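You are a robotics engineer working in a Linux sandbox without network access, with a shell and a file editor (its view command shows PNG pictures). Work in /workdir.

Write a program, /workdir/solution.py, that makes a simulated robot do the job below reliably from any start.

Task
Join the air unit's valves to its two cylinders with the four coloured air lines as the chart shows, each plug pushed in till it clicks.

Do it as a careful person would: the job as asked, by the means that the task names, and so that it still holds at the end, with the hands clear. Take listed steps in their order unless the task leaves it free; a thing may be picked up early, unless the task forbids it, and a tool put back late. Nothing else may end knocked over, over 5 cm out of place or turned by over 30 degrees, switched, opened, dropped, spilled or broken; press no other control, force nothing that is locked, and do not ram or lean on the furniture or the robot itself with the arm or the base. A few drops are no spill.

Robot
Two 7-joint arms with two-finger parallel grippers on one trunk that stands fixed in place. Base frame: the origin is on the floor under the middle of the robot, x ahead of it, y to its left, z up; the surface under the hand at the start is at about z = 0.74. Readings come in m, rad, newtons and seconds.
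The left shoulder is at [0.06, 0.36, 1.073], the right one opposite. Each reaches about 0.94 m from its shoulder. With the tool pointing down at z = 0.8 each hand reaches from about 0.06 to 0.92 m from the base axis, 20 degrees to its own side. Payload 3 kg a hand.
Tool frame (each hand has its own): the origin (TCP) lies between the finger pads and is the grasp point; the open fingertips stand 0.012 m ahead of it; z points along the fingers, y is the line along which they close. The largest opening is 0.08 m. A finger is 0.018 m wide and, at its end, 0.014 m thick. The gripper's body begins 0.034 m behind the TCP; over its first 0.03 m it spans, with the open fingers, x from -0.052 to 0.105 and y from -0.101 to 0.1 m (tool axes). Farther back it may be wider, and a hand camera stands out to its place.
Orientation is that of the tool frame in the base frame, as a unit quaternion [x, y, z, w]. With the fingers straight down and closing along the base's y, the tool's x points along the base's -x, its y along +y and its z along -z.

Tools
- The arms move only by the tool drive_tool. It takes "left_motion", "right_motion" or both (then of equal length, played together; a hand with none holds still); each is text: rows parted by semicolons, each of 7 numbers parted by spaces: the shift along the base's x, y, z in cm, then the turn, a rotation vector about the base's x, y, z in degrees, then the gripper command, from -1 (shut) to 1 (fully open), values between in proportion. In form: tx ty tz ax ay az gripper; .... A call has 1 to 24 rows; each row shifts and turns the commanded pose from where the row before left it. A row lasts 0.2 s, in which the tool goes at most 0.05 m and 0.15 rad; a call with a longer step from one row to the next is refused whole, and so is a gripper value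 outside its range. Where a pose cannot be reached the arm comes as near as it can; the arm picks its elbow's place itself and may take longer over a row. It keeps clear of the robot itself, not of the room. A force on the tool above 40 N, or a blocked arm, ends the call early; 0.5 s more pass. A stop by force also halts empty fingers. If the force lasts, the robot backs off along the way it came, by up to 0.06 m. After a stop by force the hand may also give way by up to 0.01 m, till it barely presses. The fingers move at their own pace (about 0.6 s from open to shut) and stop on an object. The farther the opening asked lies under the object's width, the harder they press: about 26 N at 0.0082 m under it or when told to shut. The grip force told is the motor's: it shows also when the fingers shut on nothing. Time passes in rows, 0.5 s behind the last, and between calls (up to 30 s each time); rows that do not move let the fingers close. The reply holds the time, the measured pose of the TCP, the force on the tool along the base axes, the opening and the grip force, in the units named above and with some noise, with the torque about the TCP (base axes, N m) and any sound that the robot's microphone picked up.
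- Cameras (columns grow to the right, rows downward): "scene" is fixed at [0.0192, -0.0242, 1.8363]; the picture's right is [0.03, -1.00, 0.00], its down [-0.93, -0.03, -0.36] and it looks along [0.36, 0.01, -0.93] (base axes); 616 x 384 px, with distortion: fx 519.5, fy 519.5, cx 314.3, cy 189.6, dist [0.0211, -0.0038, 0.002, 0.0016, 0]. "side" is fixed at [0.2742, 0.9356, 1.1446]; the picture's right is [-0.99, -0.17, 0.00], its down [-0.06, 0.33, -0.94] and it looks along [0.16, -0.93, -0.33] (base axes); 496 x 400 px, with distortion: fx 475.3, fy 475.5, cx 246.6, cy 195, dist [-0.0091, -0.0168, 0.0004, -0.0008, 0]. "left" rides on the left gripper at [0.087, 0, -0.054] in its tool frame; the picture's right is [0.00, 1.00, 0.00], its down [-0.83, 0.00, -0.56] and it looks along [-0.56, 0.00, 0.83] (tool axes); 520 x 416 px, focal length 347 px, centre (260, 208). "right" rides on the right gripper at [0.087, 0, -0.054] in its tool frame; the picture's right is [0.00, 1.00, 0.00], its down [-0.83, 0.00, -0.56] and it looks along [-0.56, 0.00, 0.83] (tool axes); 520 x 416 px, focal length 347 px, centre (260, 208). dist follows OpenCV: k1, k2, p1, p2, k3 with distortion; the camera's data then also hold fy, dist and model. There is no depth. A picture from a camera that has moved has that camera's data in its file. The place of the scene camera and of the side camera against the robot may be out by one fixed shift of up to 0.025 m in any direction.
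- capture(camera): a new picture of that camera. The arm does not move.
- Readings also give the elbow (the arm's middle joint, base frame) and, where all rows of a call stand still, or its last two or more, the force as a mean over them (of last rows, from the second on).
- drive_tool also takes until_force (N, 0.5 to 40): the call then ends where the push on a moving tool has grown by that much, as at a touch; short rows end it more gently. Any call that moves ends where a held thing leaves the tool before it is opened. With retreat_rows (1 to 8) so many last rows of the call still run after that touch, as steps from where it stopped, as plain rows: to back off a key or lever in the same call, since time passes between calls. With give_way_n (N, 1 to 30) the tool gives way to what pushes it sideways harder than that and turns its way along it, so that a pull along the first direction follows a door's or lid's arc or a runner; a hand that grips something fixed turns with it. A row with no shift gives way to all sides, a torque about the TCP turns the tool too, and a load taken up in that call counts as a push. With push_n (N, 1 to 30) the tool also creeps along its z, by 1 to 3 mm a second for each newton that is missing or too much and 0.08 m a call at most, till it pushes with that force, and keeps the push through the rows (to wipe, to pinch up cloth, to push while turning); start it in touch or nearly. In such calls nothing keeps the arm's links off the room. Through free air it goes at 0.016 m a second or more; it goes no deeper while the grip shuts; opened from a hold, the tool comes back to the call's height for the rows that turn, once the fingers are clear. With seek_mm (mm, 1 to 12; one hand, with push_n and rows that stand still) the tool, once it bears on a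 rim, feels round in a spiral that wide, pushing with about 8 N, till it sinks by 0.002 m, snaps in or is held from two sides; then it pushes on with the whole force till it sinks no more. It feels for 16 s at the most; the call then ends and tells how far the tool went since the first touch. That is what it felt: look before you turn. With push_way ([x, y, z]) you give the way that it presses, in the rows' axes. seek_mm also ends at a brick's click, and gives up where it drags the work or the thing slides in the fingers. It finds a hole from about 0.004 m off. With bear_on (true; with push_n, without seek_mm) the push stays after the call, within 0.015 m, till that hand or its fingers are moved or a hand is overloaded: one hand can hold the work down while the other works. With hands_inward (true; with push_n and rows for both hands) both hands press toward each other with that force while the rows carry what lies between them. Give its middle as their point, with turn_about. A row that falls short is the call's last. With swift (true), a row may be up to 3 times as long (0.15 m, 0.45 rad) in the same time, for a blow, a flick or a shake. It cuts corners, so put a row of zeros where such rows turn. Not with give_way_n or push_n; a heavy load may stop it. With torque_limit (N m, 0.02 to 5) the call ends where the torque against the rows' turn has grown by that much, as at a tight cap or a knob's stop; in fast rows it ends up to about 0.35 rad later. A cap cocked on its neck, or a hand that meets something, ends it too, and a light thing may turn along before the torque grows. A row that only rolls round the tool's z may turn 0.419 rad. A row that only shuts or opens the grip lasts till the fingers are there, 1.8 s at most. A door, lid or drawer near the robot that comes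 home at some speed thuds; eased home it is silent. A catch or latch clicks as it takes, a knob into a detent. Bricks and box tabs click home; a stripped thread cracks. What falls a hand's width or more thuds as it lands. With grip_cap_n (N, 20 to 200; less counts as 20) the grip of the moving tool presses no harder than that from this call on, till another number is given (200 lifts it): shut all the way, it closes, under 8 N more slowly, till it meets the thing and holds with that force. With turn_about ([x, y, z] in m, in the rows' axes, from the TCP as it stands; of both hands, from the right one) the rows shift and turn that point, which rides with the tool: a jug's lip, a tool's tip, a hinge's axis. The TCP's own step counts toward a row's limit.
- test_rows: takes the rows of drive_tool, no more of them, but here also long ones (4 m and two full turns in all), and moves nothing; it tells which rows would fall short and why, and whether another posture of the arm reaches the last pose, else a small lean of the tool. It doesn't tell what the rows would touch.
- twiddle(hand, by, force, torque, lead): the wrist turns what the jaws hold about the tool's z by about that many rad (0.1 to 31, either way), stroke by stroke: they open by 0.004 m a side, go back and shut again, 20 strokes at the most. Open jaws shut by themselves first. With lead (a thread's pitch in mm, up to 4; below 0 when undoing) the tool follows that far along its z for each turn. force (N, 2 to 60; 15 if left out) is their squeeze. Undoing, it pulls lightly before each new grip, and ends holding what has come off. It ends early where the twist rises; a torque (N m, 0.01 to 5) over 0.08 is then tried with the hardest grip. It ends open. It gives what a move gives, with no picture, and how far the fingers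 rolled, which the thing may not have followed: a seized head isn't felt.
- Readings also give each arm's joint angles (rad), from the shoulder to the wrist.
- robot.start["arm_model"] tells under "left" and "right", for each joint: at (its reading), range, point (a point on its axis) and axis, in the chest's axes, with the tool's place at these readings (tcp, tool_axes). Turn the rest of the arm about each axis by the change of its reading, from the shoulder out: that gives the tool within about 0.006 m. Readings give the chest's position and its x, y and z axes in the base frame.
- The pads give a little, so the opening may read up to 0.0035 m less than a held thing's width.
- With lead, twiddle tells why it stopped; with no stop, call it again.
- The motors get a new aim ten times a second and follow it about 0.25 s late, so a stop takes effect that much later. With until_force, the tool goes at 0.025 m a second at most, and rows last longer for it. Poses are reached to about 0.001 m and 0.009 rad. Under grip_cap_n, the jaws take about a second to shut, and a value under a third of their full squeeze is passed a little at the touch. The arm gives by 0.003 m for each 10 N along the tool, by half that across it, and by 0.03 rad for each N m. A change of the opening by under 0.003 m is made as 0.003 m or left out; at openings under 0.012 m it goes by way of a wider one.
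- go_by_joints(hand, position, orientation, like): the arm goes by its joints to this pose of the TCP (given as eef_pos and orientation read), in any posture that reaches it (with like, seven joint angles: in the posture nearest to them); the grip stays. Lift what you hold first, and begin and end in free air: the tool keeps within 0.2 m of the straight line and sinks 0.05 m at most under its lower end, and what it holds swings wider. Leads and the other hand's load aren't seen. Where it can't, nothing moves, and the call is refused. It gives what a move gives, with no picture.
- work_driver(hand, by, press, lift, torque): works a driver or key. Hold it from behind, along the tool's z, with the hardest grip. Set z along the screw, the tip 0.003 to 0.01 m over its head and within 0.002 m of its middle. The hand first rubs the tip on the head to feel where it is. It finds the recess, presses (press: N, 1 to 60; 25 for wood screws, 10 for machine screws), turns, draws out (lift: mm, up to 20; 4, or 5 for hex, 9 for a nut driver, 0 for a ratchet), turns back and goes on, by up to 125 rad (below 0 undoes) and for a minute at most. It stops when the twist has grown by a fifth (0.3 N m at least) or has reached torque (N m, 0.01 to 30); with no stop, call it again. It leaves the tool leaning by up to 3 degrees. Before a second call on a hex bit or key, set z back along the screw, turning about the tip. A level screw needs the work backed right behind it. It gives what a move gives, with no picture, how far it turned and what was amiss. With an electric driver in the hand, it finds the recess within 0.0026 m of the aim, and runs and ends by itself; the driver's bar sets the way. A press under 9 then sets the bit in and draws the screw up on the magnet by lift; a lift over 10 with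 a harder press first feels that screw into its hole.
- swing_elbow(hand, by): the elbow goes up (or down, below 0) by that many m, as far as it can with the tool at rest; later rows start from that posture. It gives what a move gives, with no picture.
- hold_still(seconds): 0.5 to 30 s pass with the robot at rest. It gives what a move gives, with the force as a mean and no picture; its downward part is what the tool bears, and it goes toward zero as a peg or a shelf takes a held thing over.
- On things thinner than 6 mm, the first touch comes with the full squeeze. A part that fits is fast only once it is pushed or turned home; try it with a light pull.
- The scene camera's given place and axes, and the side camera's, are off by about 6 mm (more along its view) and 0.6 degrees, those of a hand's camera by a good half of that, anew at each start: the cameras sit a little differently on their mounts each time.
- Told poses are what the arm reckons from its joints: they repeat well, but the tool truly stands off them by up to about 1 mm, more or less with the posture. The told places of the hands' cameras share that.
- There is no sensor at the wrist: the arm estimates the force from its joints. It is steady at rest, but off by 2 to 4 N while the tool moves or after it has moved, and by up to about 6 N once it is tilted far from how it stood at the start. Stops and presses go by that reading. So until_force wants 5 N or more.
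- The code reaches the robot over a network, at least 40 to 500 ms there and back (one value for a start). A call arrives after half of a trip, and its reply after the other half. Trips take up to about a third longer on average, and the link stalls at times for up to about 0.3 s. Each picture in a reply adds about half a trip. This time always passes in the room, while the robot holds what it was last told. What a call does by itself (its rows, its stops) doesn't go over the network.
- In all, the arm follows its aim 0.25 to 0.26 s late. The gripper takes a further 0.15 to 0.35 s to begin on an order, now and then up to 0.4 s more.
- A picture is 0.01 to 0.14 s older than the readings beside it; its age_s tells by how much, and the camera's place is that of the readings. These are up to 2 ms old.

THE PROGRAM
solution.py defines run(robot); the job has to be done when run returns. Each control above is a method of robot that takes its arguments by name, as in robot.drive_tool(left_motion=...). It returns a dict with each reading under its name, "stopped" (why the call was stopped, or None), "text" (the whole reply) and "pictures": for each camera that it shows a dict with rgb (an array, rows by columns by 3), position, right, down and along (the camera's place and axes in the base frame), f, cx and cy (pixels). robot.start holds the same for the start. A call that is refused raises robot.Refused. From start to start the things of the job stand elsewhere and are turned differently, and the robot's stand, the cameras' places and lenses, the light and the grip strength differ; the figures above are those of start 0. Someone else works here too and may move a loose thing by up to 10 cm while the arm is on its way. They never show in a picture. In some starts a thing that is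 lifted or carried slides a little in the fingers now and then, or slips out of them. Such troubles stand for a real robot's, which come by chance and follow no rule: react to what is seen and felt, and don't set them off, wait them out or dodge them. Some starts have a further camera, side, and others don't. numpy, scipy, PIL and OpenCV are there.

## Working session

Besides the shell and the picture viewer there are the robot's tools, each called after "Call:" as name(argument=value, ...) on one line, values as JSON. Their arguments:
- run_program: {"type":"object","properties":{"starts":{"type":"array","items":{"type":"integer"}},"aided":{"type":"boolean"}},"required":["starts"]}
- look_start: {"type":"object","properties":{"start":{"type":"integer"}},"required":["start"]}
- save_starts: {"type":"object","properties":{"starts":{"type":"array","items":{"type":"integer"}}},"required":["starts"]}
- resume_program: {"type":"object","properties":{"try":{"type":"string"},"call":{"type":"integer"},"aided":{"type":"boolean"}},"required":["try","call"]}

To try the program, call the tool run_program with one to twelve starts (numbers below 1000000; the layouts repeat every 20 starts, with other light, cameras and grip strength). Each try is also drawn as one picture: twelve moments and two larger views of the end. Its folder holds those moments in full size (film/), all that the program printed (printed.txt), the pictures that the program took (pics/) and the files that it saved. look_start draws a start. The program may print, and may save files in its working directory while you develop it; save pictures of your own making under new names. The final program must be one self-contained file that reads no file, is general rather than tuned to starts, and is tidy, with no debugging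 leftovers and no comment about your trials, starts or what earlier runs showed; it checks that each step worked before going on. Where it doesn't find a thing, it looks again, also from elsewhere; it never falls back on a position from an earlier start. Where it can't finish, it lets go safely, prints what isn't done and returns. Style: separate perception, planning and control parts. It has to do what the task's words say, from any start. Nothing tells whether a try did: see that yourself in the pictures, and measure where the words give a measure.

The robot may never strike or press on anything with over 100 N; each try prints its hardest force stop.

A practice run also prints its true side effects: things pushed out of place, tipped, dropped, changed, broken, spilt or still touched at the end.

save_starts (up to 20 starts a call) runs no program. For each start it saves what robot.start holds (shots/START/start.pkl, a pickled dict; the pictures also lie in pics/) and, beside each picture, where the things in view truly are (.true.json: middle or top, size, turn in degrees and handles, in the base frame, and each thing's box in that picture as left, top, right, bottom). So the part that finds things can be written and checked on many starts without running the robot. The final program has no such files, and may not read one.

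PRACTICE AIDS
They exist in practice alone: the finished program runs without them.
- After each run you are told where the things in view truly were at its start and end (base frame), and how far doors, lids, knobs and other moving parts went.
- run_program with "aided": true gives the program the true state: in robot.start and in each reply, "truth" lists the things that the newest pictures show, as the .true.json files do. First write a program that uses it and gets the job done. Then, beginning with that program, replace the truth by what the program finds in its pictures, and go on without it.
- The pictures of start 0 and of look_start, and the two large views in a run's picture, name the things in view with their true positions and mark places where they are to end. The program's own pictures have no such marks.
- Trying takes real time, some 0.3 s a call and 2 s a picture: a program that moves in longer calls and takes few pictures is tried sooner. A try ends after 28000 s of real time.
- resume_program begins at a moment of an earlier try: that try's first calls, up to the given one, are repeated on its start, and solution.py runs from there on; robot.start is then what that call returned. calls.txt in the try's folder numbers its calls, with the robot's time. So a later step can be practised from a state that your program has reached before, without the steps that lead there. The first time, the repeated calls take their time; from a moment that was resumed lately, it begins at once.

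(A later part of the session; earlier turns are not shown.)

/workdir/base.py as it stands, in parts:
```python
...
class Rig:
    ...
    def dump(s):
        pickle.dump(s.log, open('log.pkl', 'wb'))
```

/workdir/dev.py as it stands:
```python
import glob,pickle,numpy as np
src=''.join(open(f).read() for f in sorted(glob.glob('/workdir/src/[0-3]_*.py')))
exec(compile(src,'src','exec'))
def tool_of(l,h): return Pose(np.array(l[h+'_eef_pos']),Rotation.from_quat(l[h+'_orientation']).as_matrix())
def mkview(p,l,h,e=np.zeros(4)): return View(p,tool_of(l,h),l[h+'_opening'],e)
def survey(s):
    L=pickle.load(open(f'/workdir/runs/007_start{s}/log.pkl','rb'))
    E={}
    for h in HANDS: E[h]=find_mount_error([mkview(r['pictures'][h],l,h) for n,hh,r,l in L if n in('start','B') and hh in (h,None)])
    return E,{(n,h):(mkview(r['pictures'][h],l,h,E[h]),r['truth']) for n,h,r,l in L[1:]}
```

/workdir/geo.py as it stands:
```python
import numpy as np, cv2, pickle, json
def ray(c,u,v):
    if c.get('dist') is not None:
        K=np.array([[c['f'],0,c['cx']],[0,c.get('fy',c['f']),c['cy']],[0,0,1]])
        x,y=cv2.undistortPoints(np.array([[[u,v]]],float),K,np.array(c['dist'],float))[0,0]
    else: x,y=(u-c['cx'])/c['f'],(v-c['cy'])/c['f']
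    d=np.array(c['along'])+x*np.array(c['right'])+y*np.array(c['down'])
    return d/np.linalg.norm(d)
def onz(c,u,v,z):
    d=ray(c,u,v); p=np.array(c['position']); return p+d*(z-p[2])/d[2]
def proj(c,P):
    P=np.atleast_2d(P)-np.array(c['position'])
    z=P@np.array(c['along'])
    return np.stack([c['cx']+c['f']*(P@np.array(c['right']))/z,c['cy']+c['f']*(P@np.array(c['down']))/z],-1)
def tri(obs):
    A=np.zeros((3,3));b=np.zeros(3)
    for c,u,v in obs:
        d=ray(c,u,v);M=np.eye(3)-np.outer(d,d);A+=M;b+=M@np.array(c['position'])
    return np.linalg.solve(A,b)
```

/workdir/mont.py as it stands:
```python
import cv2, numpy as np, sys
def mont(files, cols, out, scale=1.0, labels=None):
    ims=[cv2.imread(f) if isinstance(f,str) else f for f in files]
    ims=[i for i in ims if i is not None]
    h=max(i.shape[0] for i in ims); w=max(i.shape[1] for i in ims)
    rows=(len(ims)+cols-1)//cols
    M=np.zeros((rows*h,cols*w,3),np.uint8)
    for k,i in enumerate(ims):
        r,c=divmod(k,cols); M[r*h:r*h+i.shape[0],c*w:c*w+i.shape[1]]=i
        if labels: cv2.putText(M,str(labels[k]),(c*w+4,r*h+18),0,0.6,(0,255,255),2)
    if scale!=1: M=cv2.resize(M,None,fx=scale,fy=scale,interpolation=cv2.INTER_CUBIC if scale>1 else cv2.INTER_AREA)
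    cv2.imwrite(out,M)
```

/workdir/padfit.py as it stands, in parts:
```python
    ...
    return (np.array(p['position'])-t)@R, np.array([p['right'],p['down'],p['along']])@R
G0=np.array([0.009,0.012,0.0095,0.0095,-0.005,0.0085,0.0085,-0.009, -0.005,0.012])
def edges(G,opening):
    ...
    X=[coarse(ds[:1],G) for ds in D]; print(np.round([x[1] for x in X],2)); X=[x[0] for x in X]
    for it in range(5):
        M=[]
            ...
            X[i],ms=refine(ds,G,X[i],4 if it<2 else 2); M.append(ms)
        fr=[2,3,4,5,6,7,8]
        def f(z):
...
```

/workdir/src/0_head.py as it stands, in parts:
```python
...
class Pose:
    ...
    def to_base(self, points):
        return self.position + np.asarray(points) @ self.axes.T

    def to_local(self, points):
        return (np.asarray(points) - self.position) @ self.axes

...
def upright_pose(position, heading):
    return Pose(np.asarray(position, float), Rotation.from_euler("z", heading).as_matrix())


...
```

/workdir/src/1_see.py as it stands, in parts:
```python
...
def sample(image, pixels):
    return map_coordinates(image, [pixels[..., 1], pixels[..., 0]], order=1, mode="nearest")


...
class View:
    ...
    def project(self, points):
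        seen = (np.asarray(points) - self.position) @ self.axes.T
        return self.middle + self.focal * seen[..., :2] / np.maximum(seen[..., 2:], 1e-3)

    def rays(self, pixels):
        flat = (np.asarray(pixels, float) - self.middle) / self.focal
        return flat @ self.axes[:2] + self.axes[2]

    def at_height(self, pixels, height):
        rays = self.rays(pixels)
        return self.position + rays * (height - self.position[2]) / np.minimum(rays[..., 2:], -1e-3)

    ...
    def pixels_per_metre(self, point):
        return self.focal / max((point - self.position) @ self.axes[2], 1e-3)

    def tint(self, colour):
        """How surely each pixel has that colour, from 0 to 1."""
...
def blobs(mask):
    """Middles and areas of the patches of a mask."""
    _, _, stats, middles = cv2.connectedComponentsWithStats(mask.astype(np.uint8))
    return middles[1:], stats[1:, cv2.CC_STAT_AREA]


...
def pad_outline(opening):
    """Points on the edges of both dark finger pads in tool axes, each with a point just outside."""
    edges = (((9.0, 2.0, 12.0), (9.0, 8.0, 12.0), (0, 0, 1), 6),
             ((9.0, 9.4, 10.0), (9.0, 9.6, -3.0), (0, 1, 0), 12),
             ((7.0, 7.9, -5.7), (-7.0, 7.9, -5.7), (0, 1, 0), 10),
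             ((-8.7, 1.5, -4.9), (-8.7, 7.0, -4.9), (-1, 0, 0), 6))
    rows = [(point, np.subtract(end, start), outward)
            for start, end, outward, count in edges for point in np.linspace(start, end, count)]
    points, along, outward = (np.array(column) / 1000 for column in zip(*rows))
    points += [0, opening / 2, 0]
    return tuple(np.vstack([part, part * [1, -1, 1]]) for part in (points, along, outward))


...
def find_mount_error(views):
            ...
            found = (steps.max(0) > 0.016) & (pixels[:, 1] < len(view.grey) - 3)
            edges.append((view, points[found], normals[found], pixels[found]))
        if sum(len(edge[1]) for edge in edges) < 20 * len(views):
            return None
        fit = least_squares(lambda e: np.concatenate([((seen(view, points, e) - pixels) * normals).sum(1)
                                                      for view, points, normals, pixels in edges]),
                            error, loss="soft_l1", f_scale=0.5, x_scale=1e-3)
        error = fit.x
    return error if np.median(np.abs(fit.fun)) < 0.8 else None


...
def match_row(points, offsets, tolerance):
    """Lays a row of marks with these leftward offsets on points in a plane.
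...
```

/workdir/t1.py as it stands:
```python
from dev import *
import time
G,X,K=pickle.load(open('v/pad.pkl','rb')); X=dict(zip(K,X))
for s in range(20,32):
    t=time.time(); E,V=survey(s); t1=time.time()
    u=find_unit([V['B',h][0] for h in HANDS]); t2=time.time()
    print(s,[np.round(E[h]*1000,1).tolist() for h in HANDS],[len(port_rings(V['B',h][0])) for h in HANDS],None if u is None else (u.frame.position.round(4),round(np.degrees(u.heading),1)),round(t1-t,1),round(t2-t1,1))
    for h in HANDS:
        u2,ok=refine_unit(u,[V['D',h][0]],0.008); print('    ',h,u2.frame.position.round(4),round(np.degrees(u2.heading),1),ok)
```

View /workdir/v/a.png

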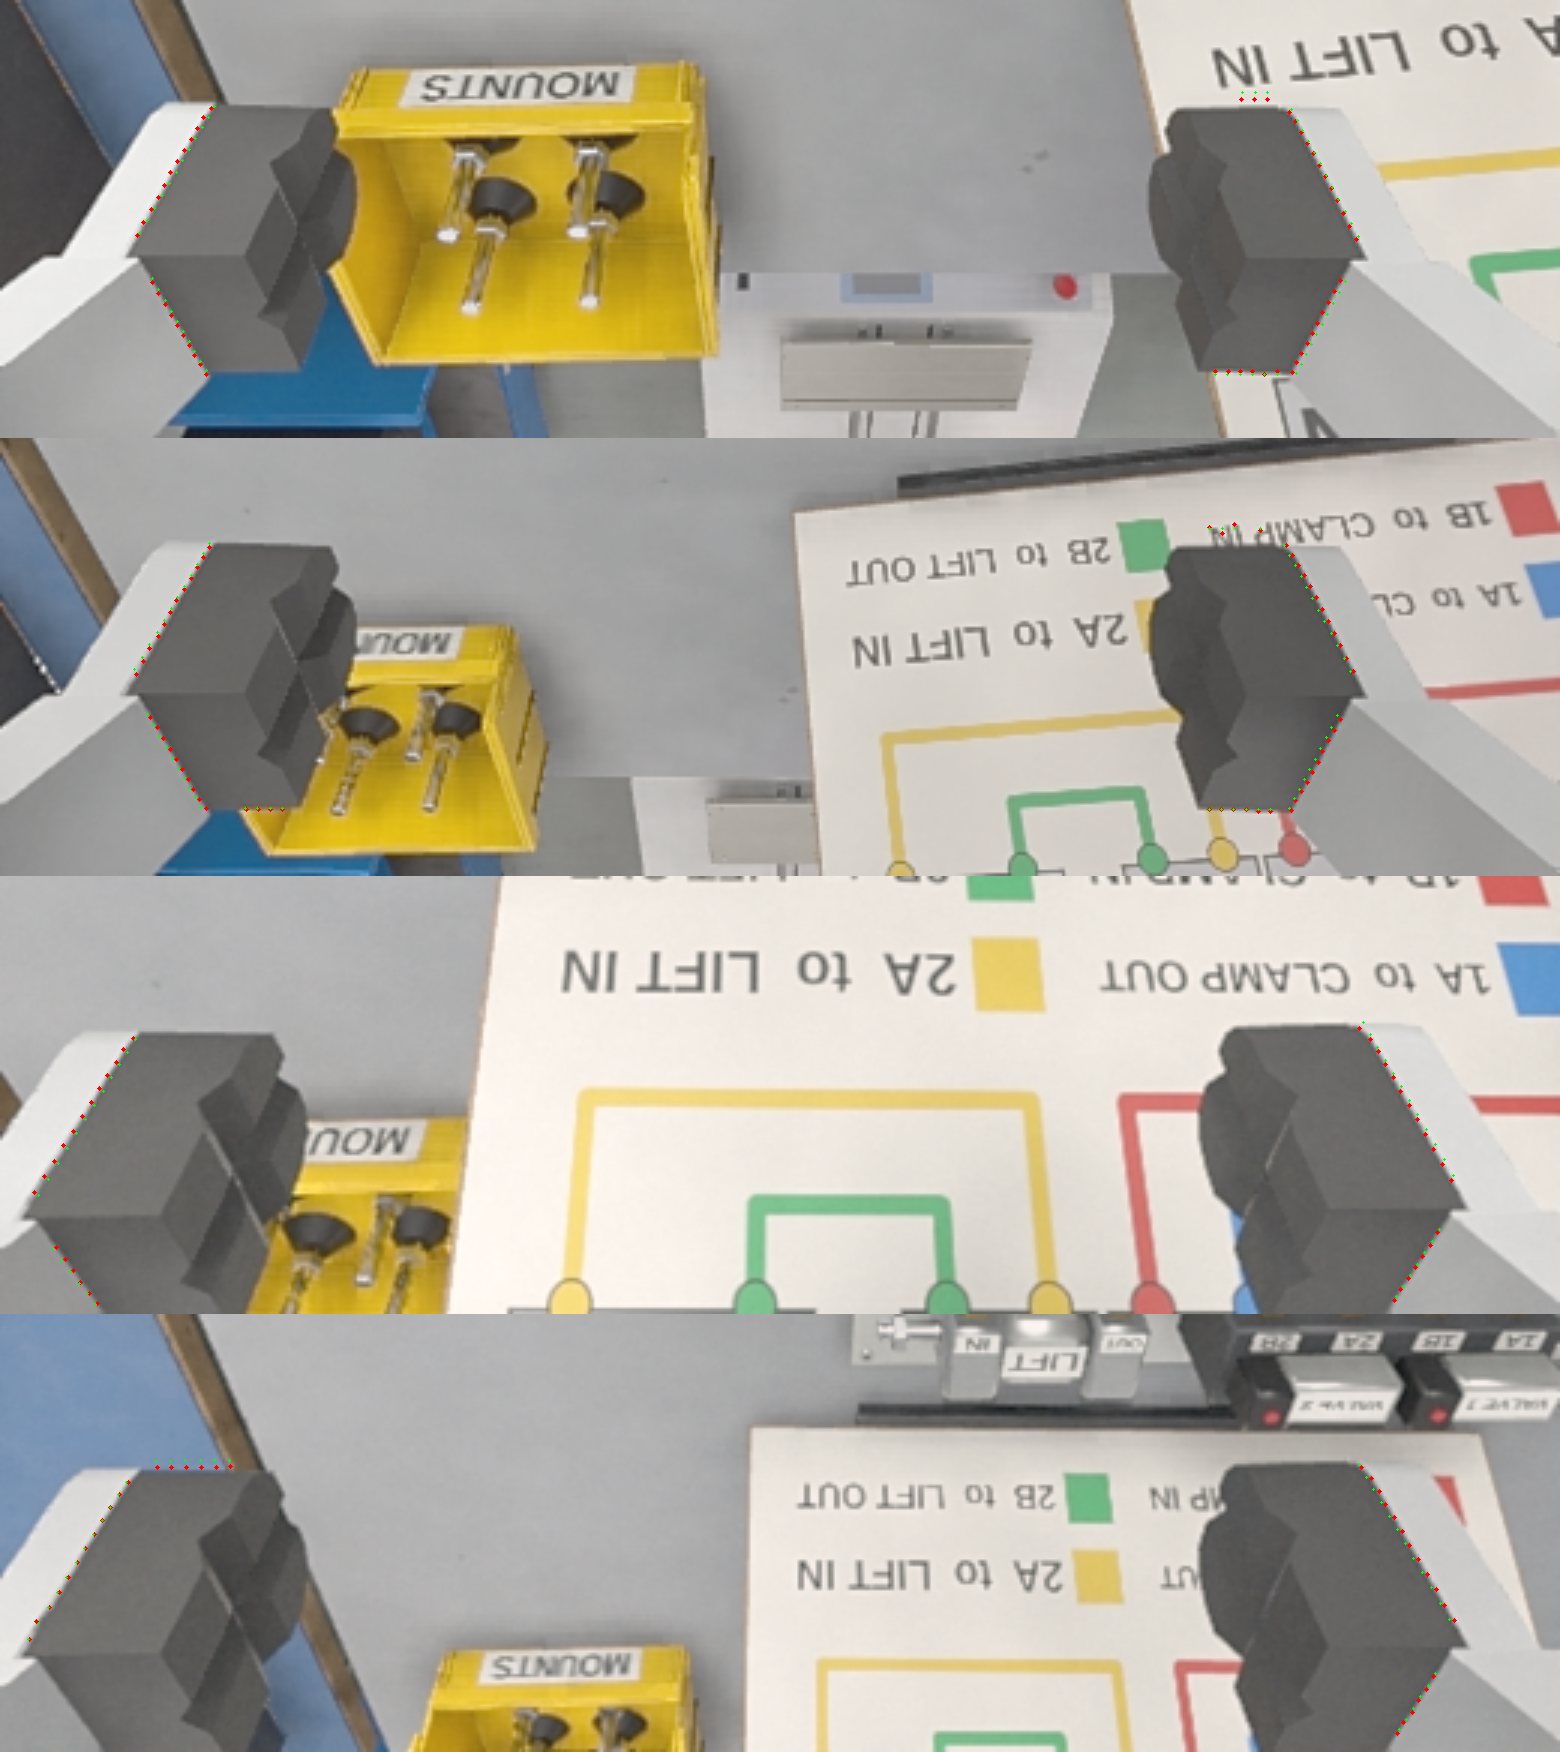

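```bash
cd /workdir; sed -i 's/G0=np.array(\[0.009,0.012,0.0095,0.0095,-0.005,0.0085,0.0085,-0.009, -0.005,0.012\])/G0=np.array([0.009,0.0108,0.0094,0.0095,-0.0057,0.0079,0.0079,-0.0087, -0.0049,0.012])/; s/fr=\[2,3,4,5,6,7,8\]/fr=[1,2,3,4,5,6,7,8]/; s/range(5):/range(7):/' padfit.py; python3 padfit.py | sed -n '10,40p'
```

```text
 0.5  0.47 0.42 0.6  0.52 0.41 0.4  0.51]
[ 9.   10.37  9.49  9.64 -5.56  7.93  7.94 -8.4  -4.98 12.  ] 0.2504542718426409 [ 0.55  0.21 -0.43 -0.04 -0.91  0.23] [3.25 2.3  4.   3.59 1.07 4.22]
[ 9.   10.34  9.5   9.64 -5.56  7.93  7.94 -8.35 -4.99 12.  ] 0.2319201317078926 [ 0.5   0.21 -0.49 -0.09 -0.15  0.18] [3.28 2.3  3.99 4.5  0.78 6.36]
[ 9.   10.31  9.49  9.63 -5.54  7.94  7.94 -8.22 -5.03 12.  ] 0.23149441351759936 [ 0.51  0.15 -0.49 -0.2  -0.15 -0.26] [3.31 2.33 4.   4.19 0.66 5.29]
[ 9.   10.3   9.49  9.63 -5.55  7.94  7.93 -8.16 -5.07 12.  ] 0.24059513192080154 [ 0.49  0.15 -0.5  -0.21  0.07 -0.25] [3.32 2.33 3.99 4.16 0.64 5.23]
[ 9.   10.3   9.48  9.63 -5.55  7.94  7.93 -8.14 -5.08 12.  ] 0.24588994716005974 [ 0.48  0.15 -0.5  -0.21  0.09 -0.23] [3.32 2.33 3.99 4.17 0.64 5.26]
[ 9.   10.29  9.48  9.62 -5.54  7.94  7.93 -8.13 -5.08 12.  ] 0.24508855323278603 [ 0.48  0.15 -0.5  -0.21  0.09 -0.24] [3.32 2.33 3.99 4.17 0.64 5.27]
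[ 9.   10.29  9.48  9.62 -5.54  7.94  7.93 -8.11 -5.09 12.  ] 0.2456975000537746 [ 0.47  0.15 -0.5  -0.22  0.12 -0.23] [3.32 2.33 3.99 4.16 0.65 5.25]
(0, 'left') [ 1.3  2.9 -5.1 -1.2 -0.6  1.6] [0.31] [61]
(0, 'right') [ 4.1  2.9 -5.5  1.6  0.2 -2.3] [0.22] [58]
(1, 'left') [ 1.  -0.  -0.1  1.2 -0.3 -0.1] [0.25] [63]
(1, 'right') [-2.1  2.7  4.9 -2.3  1.3 -0.3] [0.26] [56]
(2, 'left') [ 1.7 -0.1 -2.4  1.6  0.1 -0.3] [0.29] [64]
(2, 'right') [-2.5 -2.2  0.2  3.  -0.  -1.1] [0.23] [62]
(3, 'left') [ 1.   2.7  5.   0.2  0.6 -0.8] [0.25] [52]
(3, 'right') [ 4.7  1.4  1.9 -1.4  1.5 -0.1] [0.34] [54]
(4, 'left') [-0.7 -1.2  2.4  2.4  1.  -2. ] [0.26] [67]
(4, 'right') [ 2.1 -0.1 -5.5  3.7 -0.5 -3.7] [0.21] [61]
(5, 'left') [-1.   1.5  2.5 -0.6  0.3 -0.1] [0.27] [68]
(5, 'right') [-1.1 -0.2 -7.   0.8 -0.9  0.3] [0.25] [68]
(6, 'left') [ 1.5  0.  -0.7 -7.5  0.9  0.7] [0.38] [65]
(6, 'right') [ 4.  -0.6 -0.5  2.9 -0.1 -2.9] [0.28] [68]
(7, 'left') [-0.7  3.7 -0.7 -0.7  0.6 -2.3] [0.38] [68]
(7, 'right') [ 4.   1.9 -7.3  4.9  0.3 -2.6] [0.22] [65]
(8, 'left') [ 0.1  4.6  2.1  0.  -0.1 -0.7] [0.24] [64]
(8, 'right') [-2.9 -1.5  2.9 -1.8  1.   0.8] [0.32] [68]
(9, 'left') [ 0.5  1.3 -0.8  1.4 -0.1 -1. ] [0.18] [62]
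(9, 'right') [ 1.9  0.3 -2.5 -0.6  0.2  0.6] [0.22] [61]
(10, 'left') [-4.9 -0.7  3.7 -3.6  1.4  1.9] [0.29] [67]
(10, 'right') [-0.4 -3.2 -1.3 -0.3  0.4  1.4] [0.36] [68]
(11, 'left') [-0.7  3.9  2.4 -8.   1.   4.2] [0.4] [64]
```

```bash
cd /workdir; python3 - <<'E'
s=open('src/1_see.py').read()
a=s.index("    edges = (((9.0, 2.0"); b=s.index("    rows = [(point")
s=s[:a]+'''    edges_mm = (((8.55, 2.0, 10.8), (8.55, 8.0, 10.8), (0, 0, 1), 8),
                ((8.55, 9.5, 10.0), (8.55, 9.6, -3.0), (0, 1, 0), 12),
                ((6.5, 7.9, -5.05), (-7.0, 7.9, -5.05), (0, 1, 0), 10),
                ((-8.55, 1.5, -4.6), (-8.55, 7.0, -4.6), (-1, 0, 0), 6))
'''+s[b:]
s=s.replace("for start, end, outward, count in edges for","for start, end, outward, count in edges_mm for")
s=s.replace("np.median(np.abs(fit.fun)) < 0.8","np.median(np.abs(fit.fun)) < 1.3")
open('src/1_see.py','w').write(s)
E
python3 t1.py
cat >> src/1_see.py <<'E'
# ---- The chart ------------------------------------------------------------------------

def chart_marks(view):
    """The middles, widths and colours of the solid round and square marks, all in pixels."""
    marks = []
    for colour in HUES:
        depth = cv2.distanceTransform((view.tint(colour) * view.clear > 0.3).astype(np.uint8), cv2.DIST_L2, 5)
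        depth = cv2.GaussianBlur(depth, (0, 0), 1.0)
        peaks, _ = blobs((depth == maximum_filter(depth, 13)) & (depth > 2.3))
        marks += [(pixel, sample(depth, pixel[None])[0], colour) for pixel in peaks]
    return marks


E
python3 - <<'E'
import sys; sys.path.insert(0,'/workdir')
from dev import *
from mont import mont
ims=[]
for s in range(20,32):
    L=pickle.load(open(f'/workdir/runs/007_start{s}/log.pkl','rb'))
    n,h,r,l=[x for x in L if x[0]=='chart'][0]
    v=mkview(r['pictures'][h],l,h)
    im=(np.clip(v.rgb,0,1)*255).astype(np.uint8)[...,::-1].copy()
    for p,d,c in chart_marks(v): cv2.circle(im,tuple(np.rint(p).astype(int).tolist()),int(d+3),(0,0,0),1)
    ims.append(im[:320])
mont(ims,3,'/workdir/v/a.png')
E
```

```text
20 [[2.5, -4.4, -5.8, -2.3], [-0.6, 1.6, 4.0, 0.4]] [5, 5] (array([ 0.4465, -0.0116,  0.736 ]), np.float64(-0.3)) 1.4 0.1
     left [ 0.4434 -0.0106  0.739 ] 0.1 [0, 1, 2]
     right [ 0.4429 -0.0105  0.7385] -0.2 [5, 6, 7]
21 [[-4.3, -0.9, 4.2, 7.2], [-1.2, 1.3, 0.3, 3.8]] [5, 5] (array([ 0.4922, -0.0113,  0.74  ]), np.float64(-0.1)) 1.3 0.1
     left [ 0.493  -0.0108  0.7393] 0.1 [0, 1, 2]
     right [ 0.4923 -0.0106  0.7392] -0.1 [5, 6, 7]
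22 [[5.6, -1.8, -0.8, -2.4], [-1.9, 2.8, -0.4, 2.7]] [2, 8] (array([ 0.4436, -0.1105,  0.736 ]), np.float64(-0.7)) 1.2 0.1
     left [ 0.4426 -0.1117  0.7363] -0.4 [0]
     right [ 0.4421 -0.1103  0.7392] -0.0 [2, 3, 4, 5, 6]
23 [[1.8, -0.6, -0.8, 1.2], [-1.5, -0.5, 0.6, -6.1]] [6, 5] (array([0.5462, 0.0389, 0.736 ]), np.float64(-0.6)) 1.3 0.1
     left [0.5434 0.0404 0.7394] 0.1 [0, 1, 2, 3, 4]
     right [0.5432 0.039  0.738 ] -0.2 [5, 6, 7]
24 [[-0.3, -1.1, 0.5, -0.3], [-2.5, 2.4, 4.9, 0.9]] [6, 6] (array([0.5439, 0.0396, 0.74  ]), np.float64(0.1)) 1.3 0.1
     left [0.5436 0.04   0.7394] 0.2 [0, 1, 2, 3, 4]
     right [0.544  0.0392 0.7392] -0.1 [5, 6, 7]
25 [[0.6, -1.4, -5.3, -3.1], [3.0, -5.1, -1.2, -3.6]] [6, 3] (array([0.4446, 0.0908, 0.736 ]), np.float64(0.6)) 1.3 0.1
     left [0.442  0.09   0.7385] 0.2 [0, 1, 2, 3, 4]
     right [0.4446 0.0908 0.736 ] 0.6 []
26 [[-4.4, -2.0, 7.8, 6.2], [0.7, -1.2, -0.6, -4.2]] [7, 5] (array([0.5959, 0.0392, 0.736 ]), np.float64(0.2)) 1.2 0.1
     left [0.5923 0.0398 0.7383] 0.0 [0, 1, 3, 4]
     right [0.5933 0.0398 0.7392] -0.2 [5, 7]
27 [[-0.3, -0.7, -0.7, 12.7], [-4.3, 2.8, 6.2, 1.9]] [7, 4] (array([0.5968, 0.09  , 0.736 ]), np.float64(-0.2)) 1.2 0.1
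     left [0.5936 0.0906 0.7384] 0.1 [1, 4, 5]
     right [0.596  0.0922 0.7369] -0.4 [6]
28 [[-1.4, 1.1, -0.0, 1.6], [2.7, -5.5, 2.2, 2.7]] [6, 4] (array([0.4929, 0.0392, 0.74  ]), np.float64(-0.0)) 1.3 0.1
     left [0.4929 0.0395 0.7394] 0.1 [0, 1, 2, 3]
     right [0.492  0.0398 0.7392] -0.0 [6, 7]
29 [[5.0, 0.1, -1.5, -0.9], [-4.6, 1.5, 4.1, 3.3]] [5, 6] (array([ 0.4925, -0.0593,  0.74  ]), np.float64(0.3)) 1.2 0.1
     left [ 0.4931 -0.0602  0.7391] 0.0 [0, 1]
     right [ 0.4922 -0.0595  0.7391] 0.1 [3, 4, 5, 6, 7]
30 [[1.8, -0.8, 1.3, -2.7], [-7.9, 2.1, 9.7, -7.9]] [6, 7] (array([ 0.5938, -0.0106,  0.74  ]), np.float64(-0.3)) 1.3 0.1
     left [ 0.5932 -0.0105  0.7393] 0.0 [0, 2, 3]
     right [ 0.5931 -0.0108  0.7391] -0.3 [4, 5, 7]
31 [[-1.4, 1.5, 2.1, 4.3], [4.7, 2.5, 0.5, 0.4]] [6, 5] (array([0.5413, 0.041 , 0.74  ]), np.float64(0.1)) 1.2 0.1
     left [0.5423 0.04   0.7389] 0.1 [0, 1, 2, 3, 4]
     right [0.5416 0.0405 0.7402] 0.0 [5, 6, 7]
```

View /workdir/v/a.png

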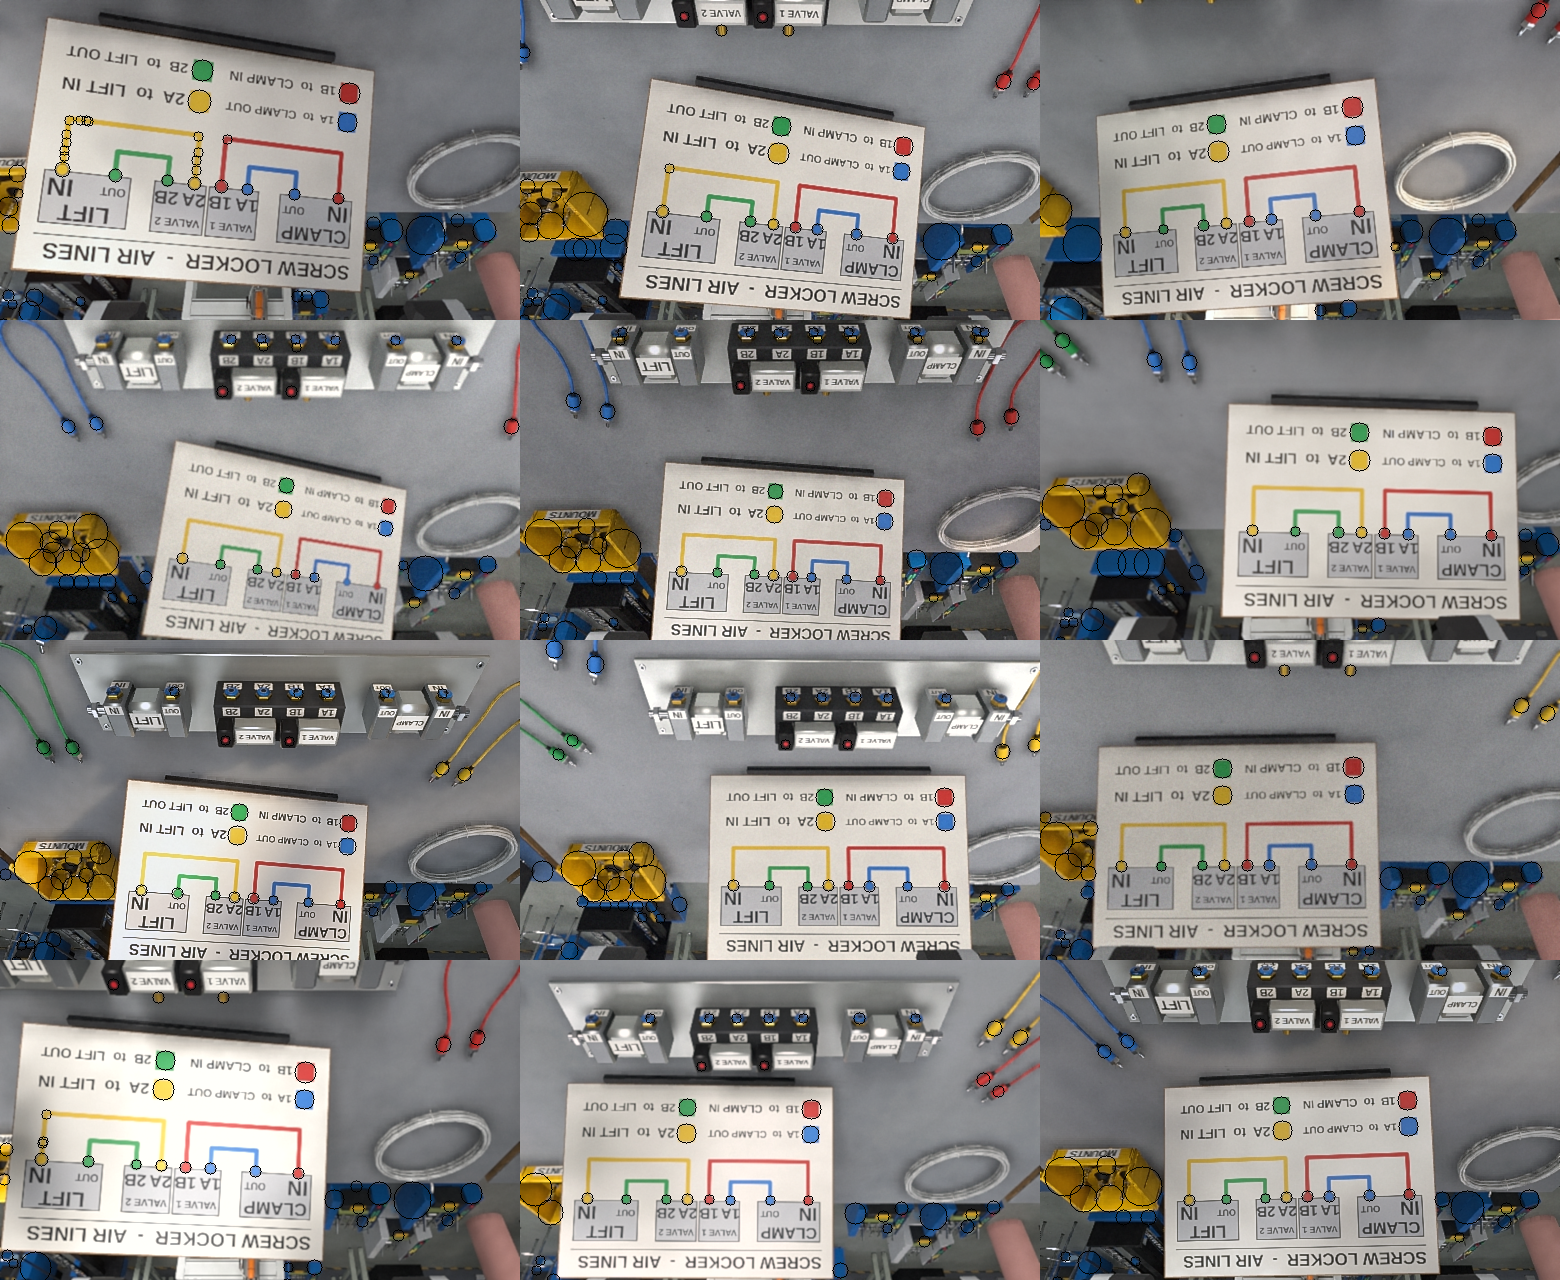

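```bash
cd /workdir; python3 - <<'E'
s=open('src/1_see.py').read()
s=s.replace("10.8)","10.3)").replace("-5.05)","-5.6)").replace("-4.6)","-5.1)")
open('src/1_see.py','w').write(s)
E
cat > t4.py <<'E'
from dev import *
D=[]
for s in range(20,32):
    E,V=survey(s); v,tr=V['chart','left']
    t=[t for t in tr if 'chart' in t['name']][0]
    fr=upright_pose([*t['centre'][:2],0.74],np.radians(t['yaw']+90))
    M=chart_marks(v); P=np.array([m[0] for m in M])
    D.append((v,fr,P,M))
best=[]
for h in np.arange(0.14,0.22,0.005):
    for k in np.arange(0.75,0.95,0.01):
        sc=0
        for v,fr,P,M in D[1:4]:
            m=match_row(v.at_height(P[[x[1]<8 for x in M]],0.74+h)[:,:2],PORT_OFFSETS*k,0.006); sc+=m[0]
        best.append((sc,h,k))
best.sort(reverse=True); print(best[:5]); _,h,k=best[0]
obs=[]
for v,fr,P,M in D:
    m=match_row(v.at_height(P,0.74+h)[:,:2],PORT_OFFSETS*k,0.006); print(round(m[0],1),[M[i][2] for i in m[3]],np.round([M[i][1]/v.pixels_per_metre(v.at_height(P[i],0.74+h))*1000 for i in m[3]],1)); obs.append((v,fr,P[m[3]]))
f=lambda x:np.ravel([v.project(fr.to_base([[x[0],y,x[1]] for y in x[2:]]))-p for v,fr,p in obs])
r=least_squares(f,np.r_[0,h,PORT_OFFSETS*k],loss='soft_l1'); print(r.x.round(4),np.abs(r.fun).reshape(12,-1).mean(1).round(1))
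v,fr,P,M=D[0]
import geo
for name,pix in (('bl',(47,18)),('br',(374,70)),('tl',(11,269)),('tr',(361,291)),('footl',(101,12)),('footr',(336,52))):
    o=fr.to_local(v.position); d=v.rays(np.array(pix))@fr.axes
    if 'foot' in name: print(name,(o+d*(0.005-o[2])/d[2]).round(3))
    else:
        y=-0.212 if name[1]=='l' else 0.212; print(name,(o+d*(y-o[1])/d[1]).round(3))
E
python3 t4.py
```

```text
Traceback (most recent call last):
  File "/workdir/t4.py", line 5, in <module>
    t=[t for t in tr if 'chart' in t['name']][0]
      ~~~~~~~~~~~~~~~~~~~~~~~~~~~~~~~~~~~~~~~^^^
IndexError: list index out of range
```

```bash
cd /workdir; sed -i "s/t=\[t for t in tr if 'chart' in t\['name'\]\]\[0\]/t=[t for _,tr in V.values() for t in tr if 'chart' in t['name']][0]/" t4.py; python3 t4.py
```

```text
Traceback (most recent call last):
  File "/workdir/t4.py", line 5, in <module>
    t=[t for _,tr in V.values() for t in tr if 'chart' in t['name']][0]
      ~~~~~~~~~~~~~~~~~~~~~~~~~~~~~~~~~~~~~~~~~~~~~~~~~~~~~~~~~~~~~~^^^
IndexError: list index out of range
```

```bash
cd /workdir; python3 - <<'E'
import json,glob
T={}
for s in range(20):
    d={}
    for f in glob.glob(f'shots/{s}/pics/*.true.json'):
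        for t in json.load(open(f))['things']: d[(t['name'],tuple(t['centre']))]=t
    T[s]=list(d.values())
    print(s,[(t['centre'],t['yaw']) for t in T[s] if 'chart' in t['name']], sorted({t['name'] for t in T[s]} - {c+x for c in('red','blue','green','yellow') for x in(' air line',' tube plug')}))
json.dump(T,open('v/truth.json','w'))
E
sed -i "s/t=\[t for _,tr in V.values() for t in tr if 'chart' in t\['name'\]\]\[0\]/t=[t for t in __import__('json').load(open('v\/truth.json'))[str(s%20)] if 'chart' in t['name']]\n    if not t: continue\n    t=t[0]/; s/reshape(12,-1)/reshape(len(obs),-1)/" t4.py; python3 t4.py
```

```text
0 [([0.668, -0.044, 0.875], -100.0)] ['air line chart', 'levelling foot', 'tied tube coil']
1 [([0.768, 0.031, 0.875], -102.0)] ['air line chart']
2 [([0.741, -0.07, 0.875], -81.0)] ['air line chart']
3 [([0.846, 0.068, 0.875], -106.0)] ['air line chart']
4 [] []
5 [([0.742, 0.121, 0.875], -93.0)] ['air line chart', 'tied tube coil']
6 [] []
7 [([0.828, 0.115, 0.875], -89.0)] ['air line chart']
8 [([0.771, -0.075, 0.875], -89.0)] ['air line chart', 'levelling foot']
9 [([0.714, -0.094, 0.875], -96.0)] ['air line chart', 'tied tube coil']
10 [([0.803, -0.107, 0.875], -91.0)] ['air line chart']
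11 [([0.804, 0.013, 0.875], -87.0)] ['air line chart']
12 [([0.728, -0.097, 0.875], -84.0)] ['air line chart', 'tied tube coil']
13 [([0.756, -0.143, 0.875], -103.0)] ['air line chart']
14 [([0.742, 0.121, 0.875], -75.0)] ['air line chart']
15 [([0.765, -0.11, 0.875], -77.0)] ['air line chart']
16 [([0.773, 0.135, 0.875], -82.0)] ['air line chart']
17 [([0.753, -0.016, 0.875], -92.0)] ['air line chart']
18 [([0.745, -0.098, 0.875], -82.0)] ['air line chart']
19 [([0.694, -0.229, 0.875], -92.0)] ['air line chart']
[(np.float64(21.582650610467372), np.float64(0.19000000000000006), np.float64(0.79)), (np.float64(21.56951289081929), np.float64(0.20000000000000007), np.float64(0.76)), (np.float64(21.531651846764433), np.float64(0.18500000000000005), np.float64(0.81)), (np.float64(21.529315585982026), np.float64(0.17500000000000004), np.float64(0.8400000000000001)), (np.float64(21.491362500073215), np.float64(0.17000000000000004), np.float64(0.8600000000000001))]
7.9 ['red', 'blue', 'blue', 'red', 'yellow', 'green', 'green', 'yellow'] [4.6 4.6 4.6 4.9 5.2 4.4 4.4 5.6]
7.9 ['red', 'blue', 'blue', 'red', 'yellow', 'green', 'green', 'yellow'] [4.5 4.7 4.5 4.8 5.2 4.4 4.4 5.2]
7.9 ['red', 'blue', 'blue', 'red', 'yellow', 'green', 'green', 'yellow'] [4.5 4.1 4.1 4.3 5.  3.9 3.9 4.8]
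5.7 ['blue', 'blue', 'blue', 'red', 'yellow', 'green', 'green', 'yellow'] [4.2 3.7 3.7 4.  4.2 3.5 3.4 4.6]
7.7 ['red', 'blue', 'blue', 'red', 'yellow', 'green', 'green', 'yellow'] [4.3 4.1 4.  4.2 4.6 3.8 3.6 4.6]
7.7 ['red', 'blue', 'blue', 'red', 'yellow', 'green', 'green', 'yellow'] [4.5 4.2 4.4 4.3 5.  4.  3.9 4.7]
7.9 ['red', 'blue', 'blue', 'red', 'yellow', 'green', 'green', 'yellow'] [4.4 4.3 4.2 4.3 4.9 3.8 3.8 4.8]
7.8 ['red', 'blue', 'blue', 'red', 'yellow', 'green', 'green', 'yellow'] [4.2 4.2 4.2 4.1 4.4 3.5 4.  5.2]
7.8 ['red', 'blue', 'blue', 'red', 'yellow', 'green', 'green', 'yellow'] [4.2 3.7 4.2 4.2 4.7 3.7 3.8 4.7]
7.8 ['red', 'blue', 'blue', 'red', 'yellow', 'green', 'green', 'yellow'] [4.6 4.4 4.4 4.2 5.  3.6 3.8 5. ]
[ 0.0191  0.166   0.171   0.1109  0.0497  0.0166 -0.0167 -0.0498 -0.1109
 -0.1704] [0.6 0.5 0.3 5.5 1.6 0.4 0.3 0.9 0.9 0.7]
bl [-0.066 -0.212  0.006]
br [-0.069  0.212  0.004]
tl [ 0.085 -0.212  0.269]
tr [0.078 0.212 0.269]
footl [-0.084 -0.146  0.005]
footr [-0.086  0.15   0.005]
```

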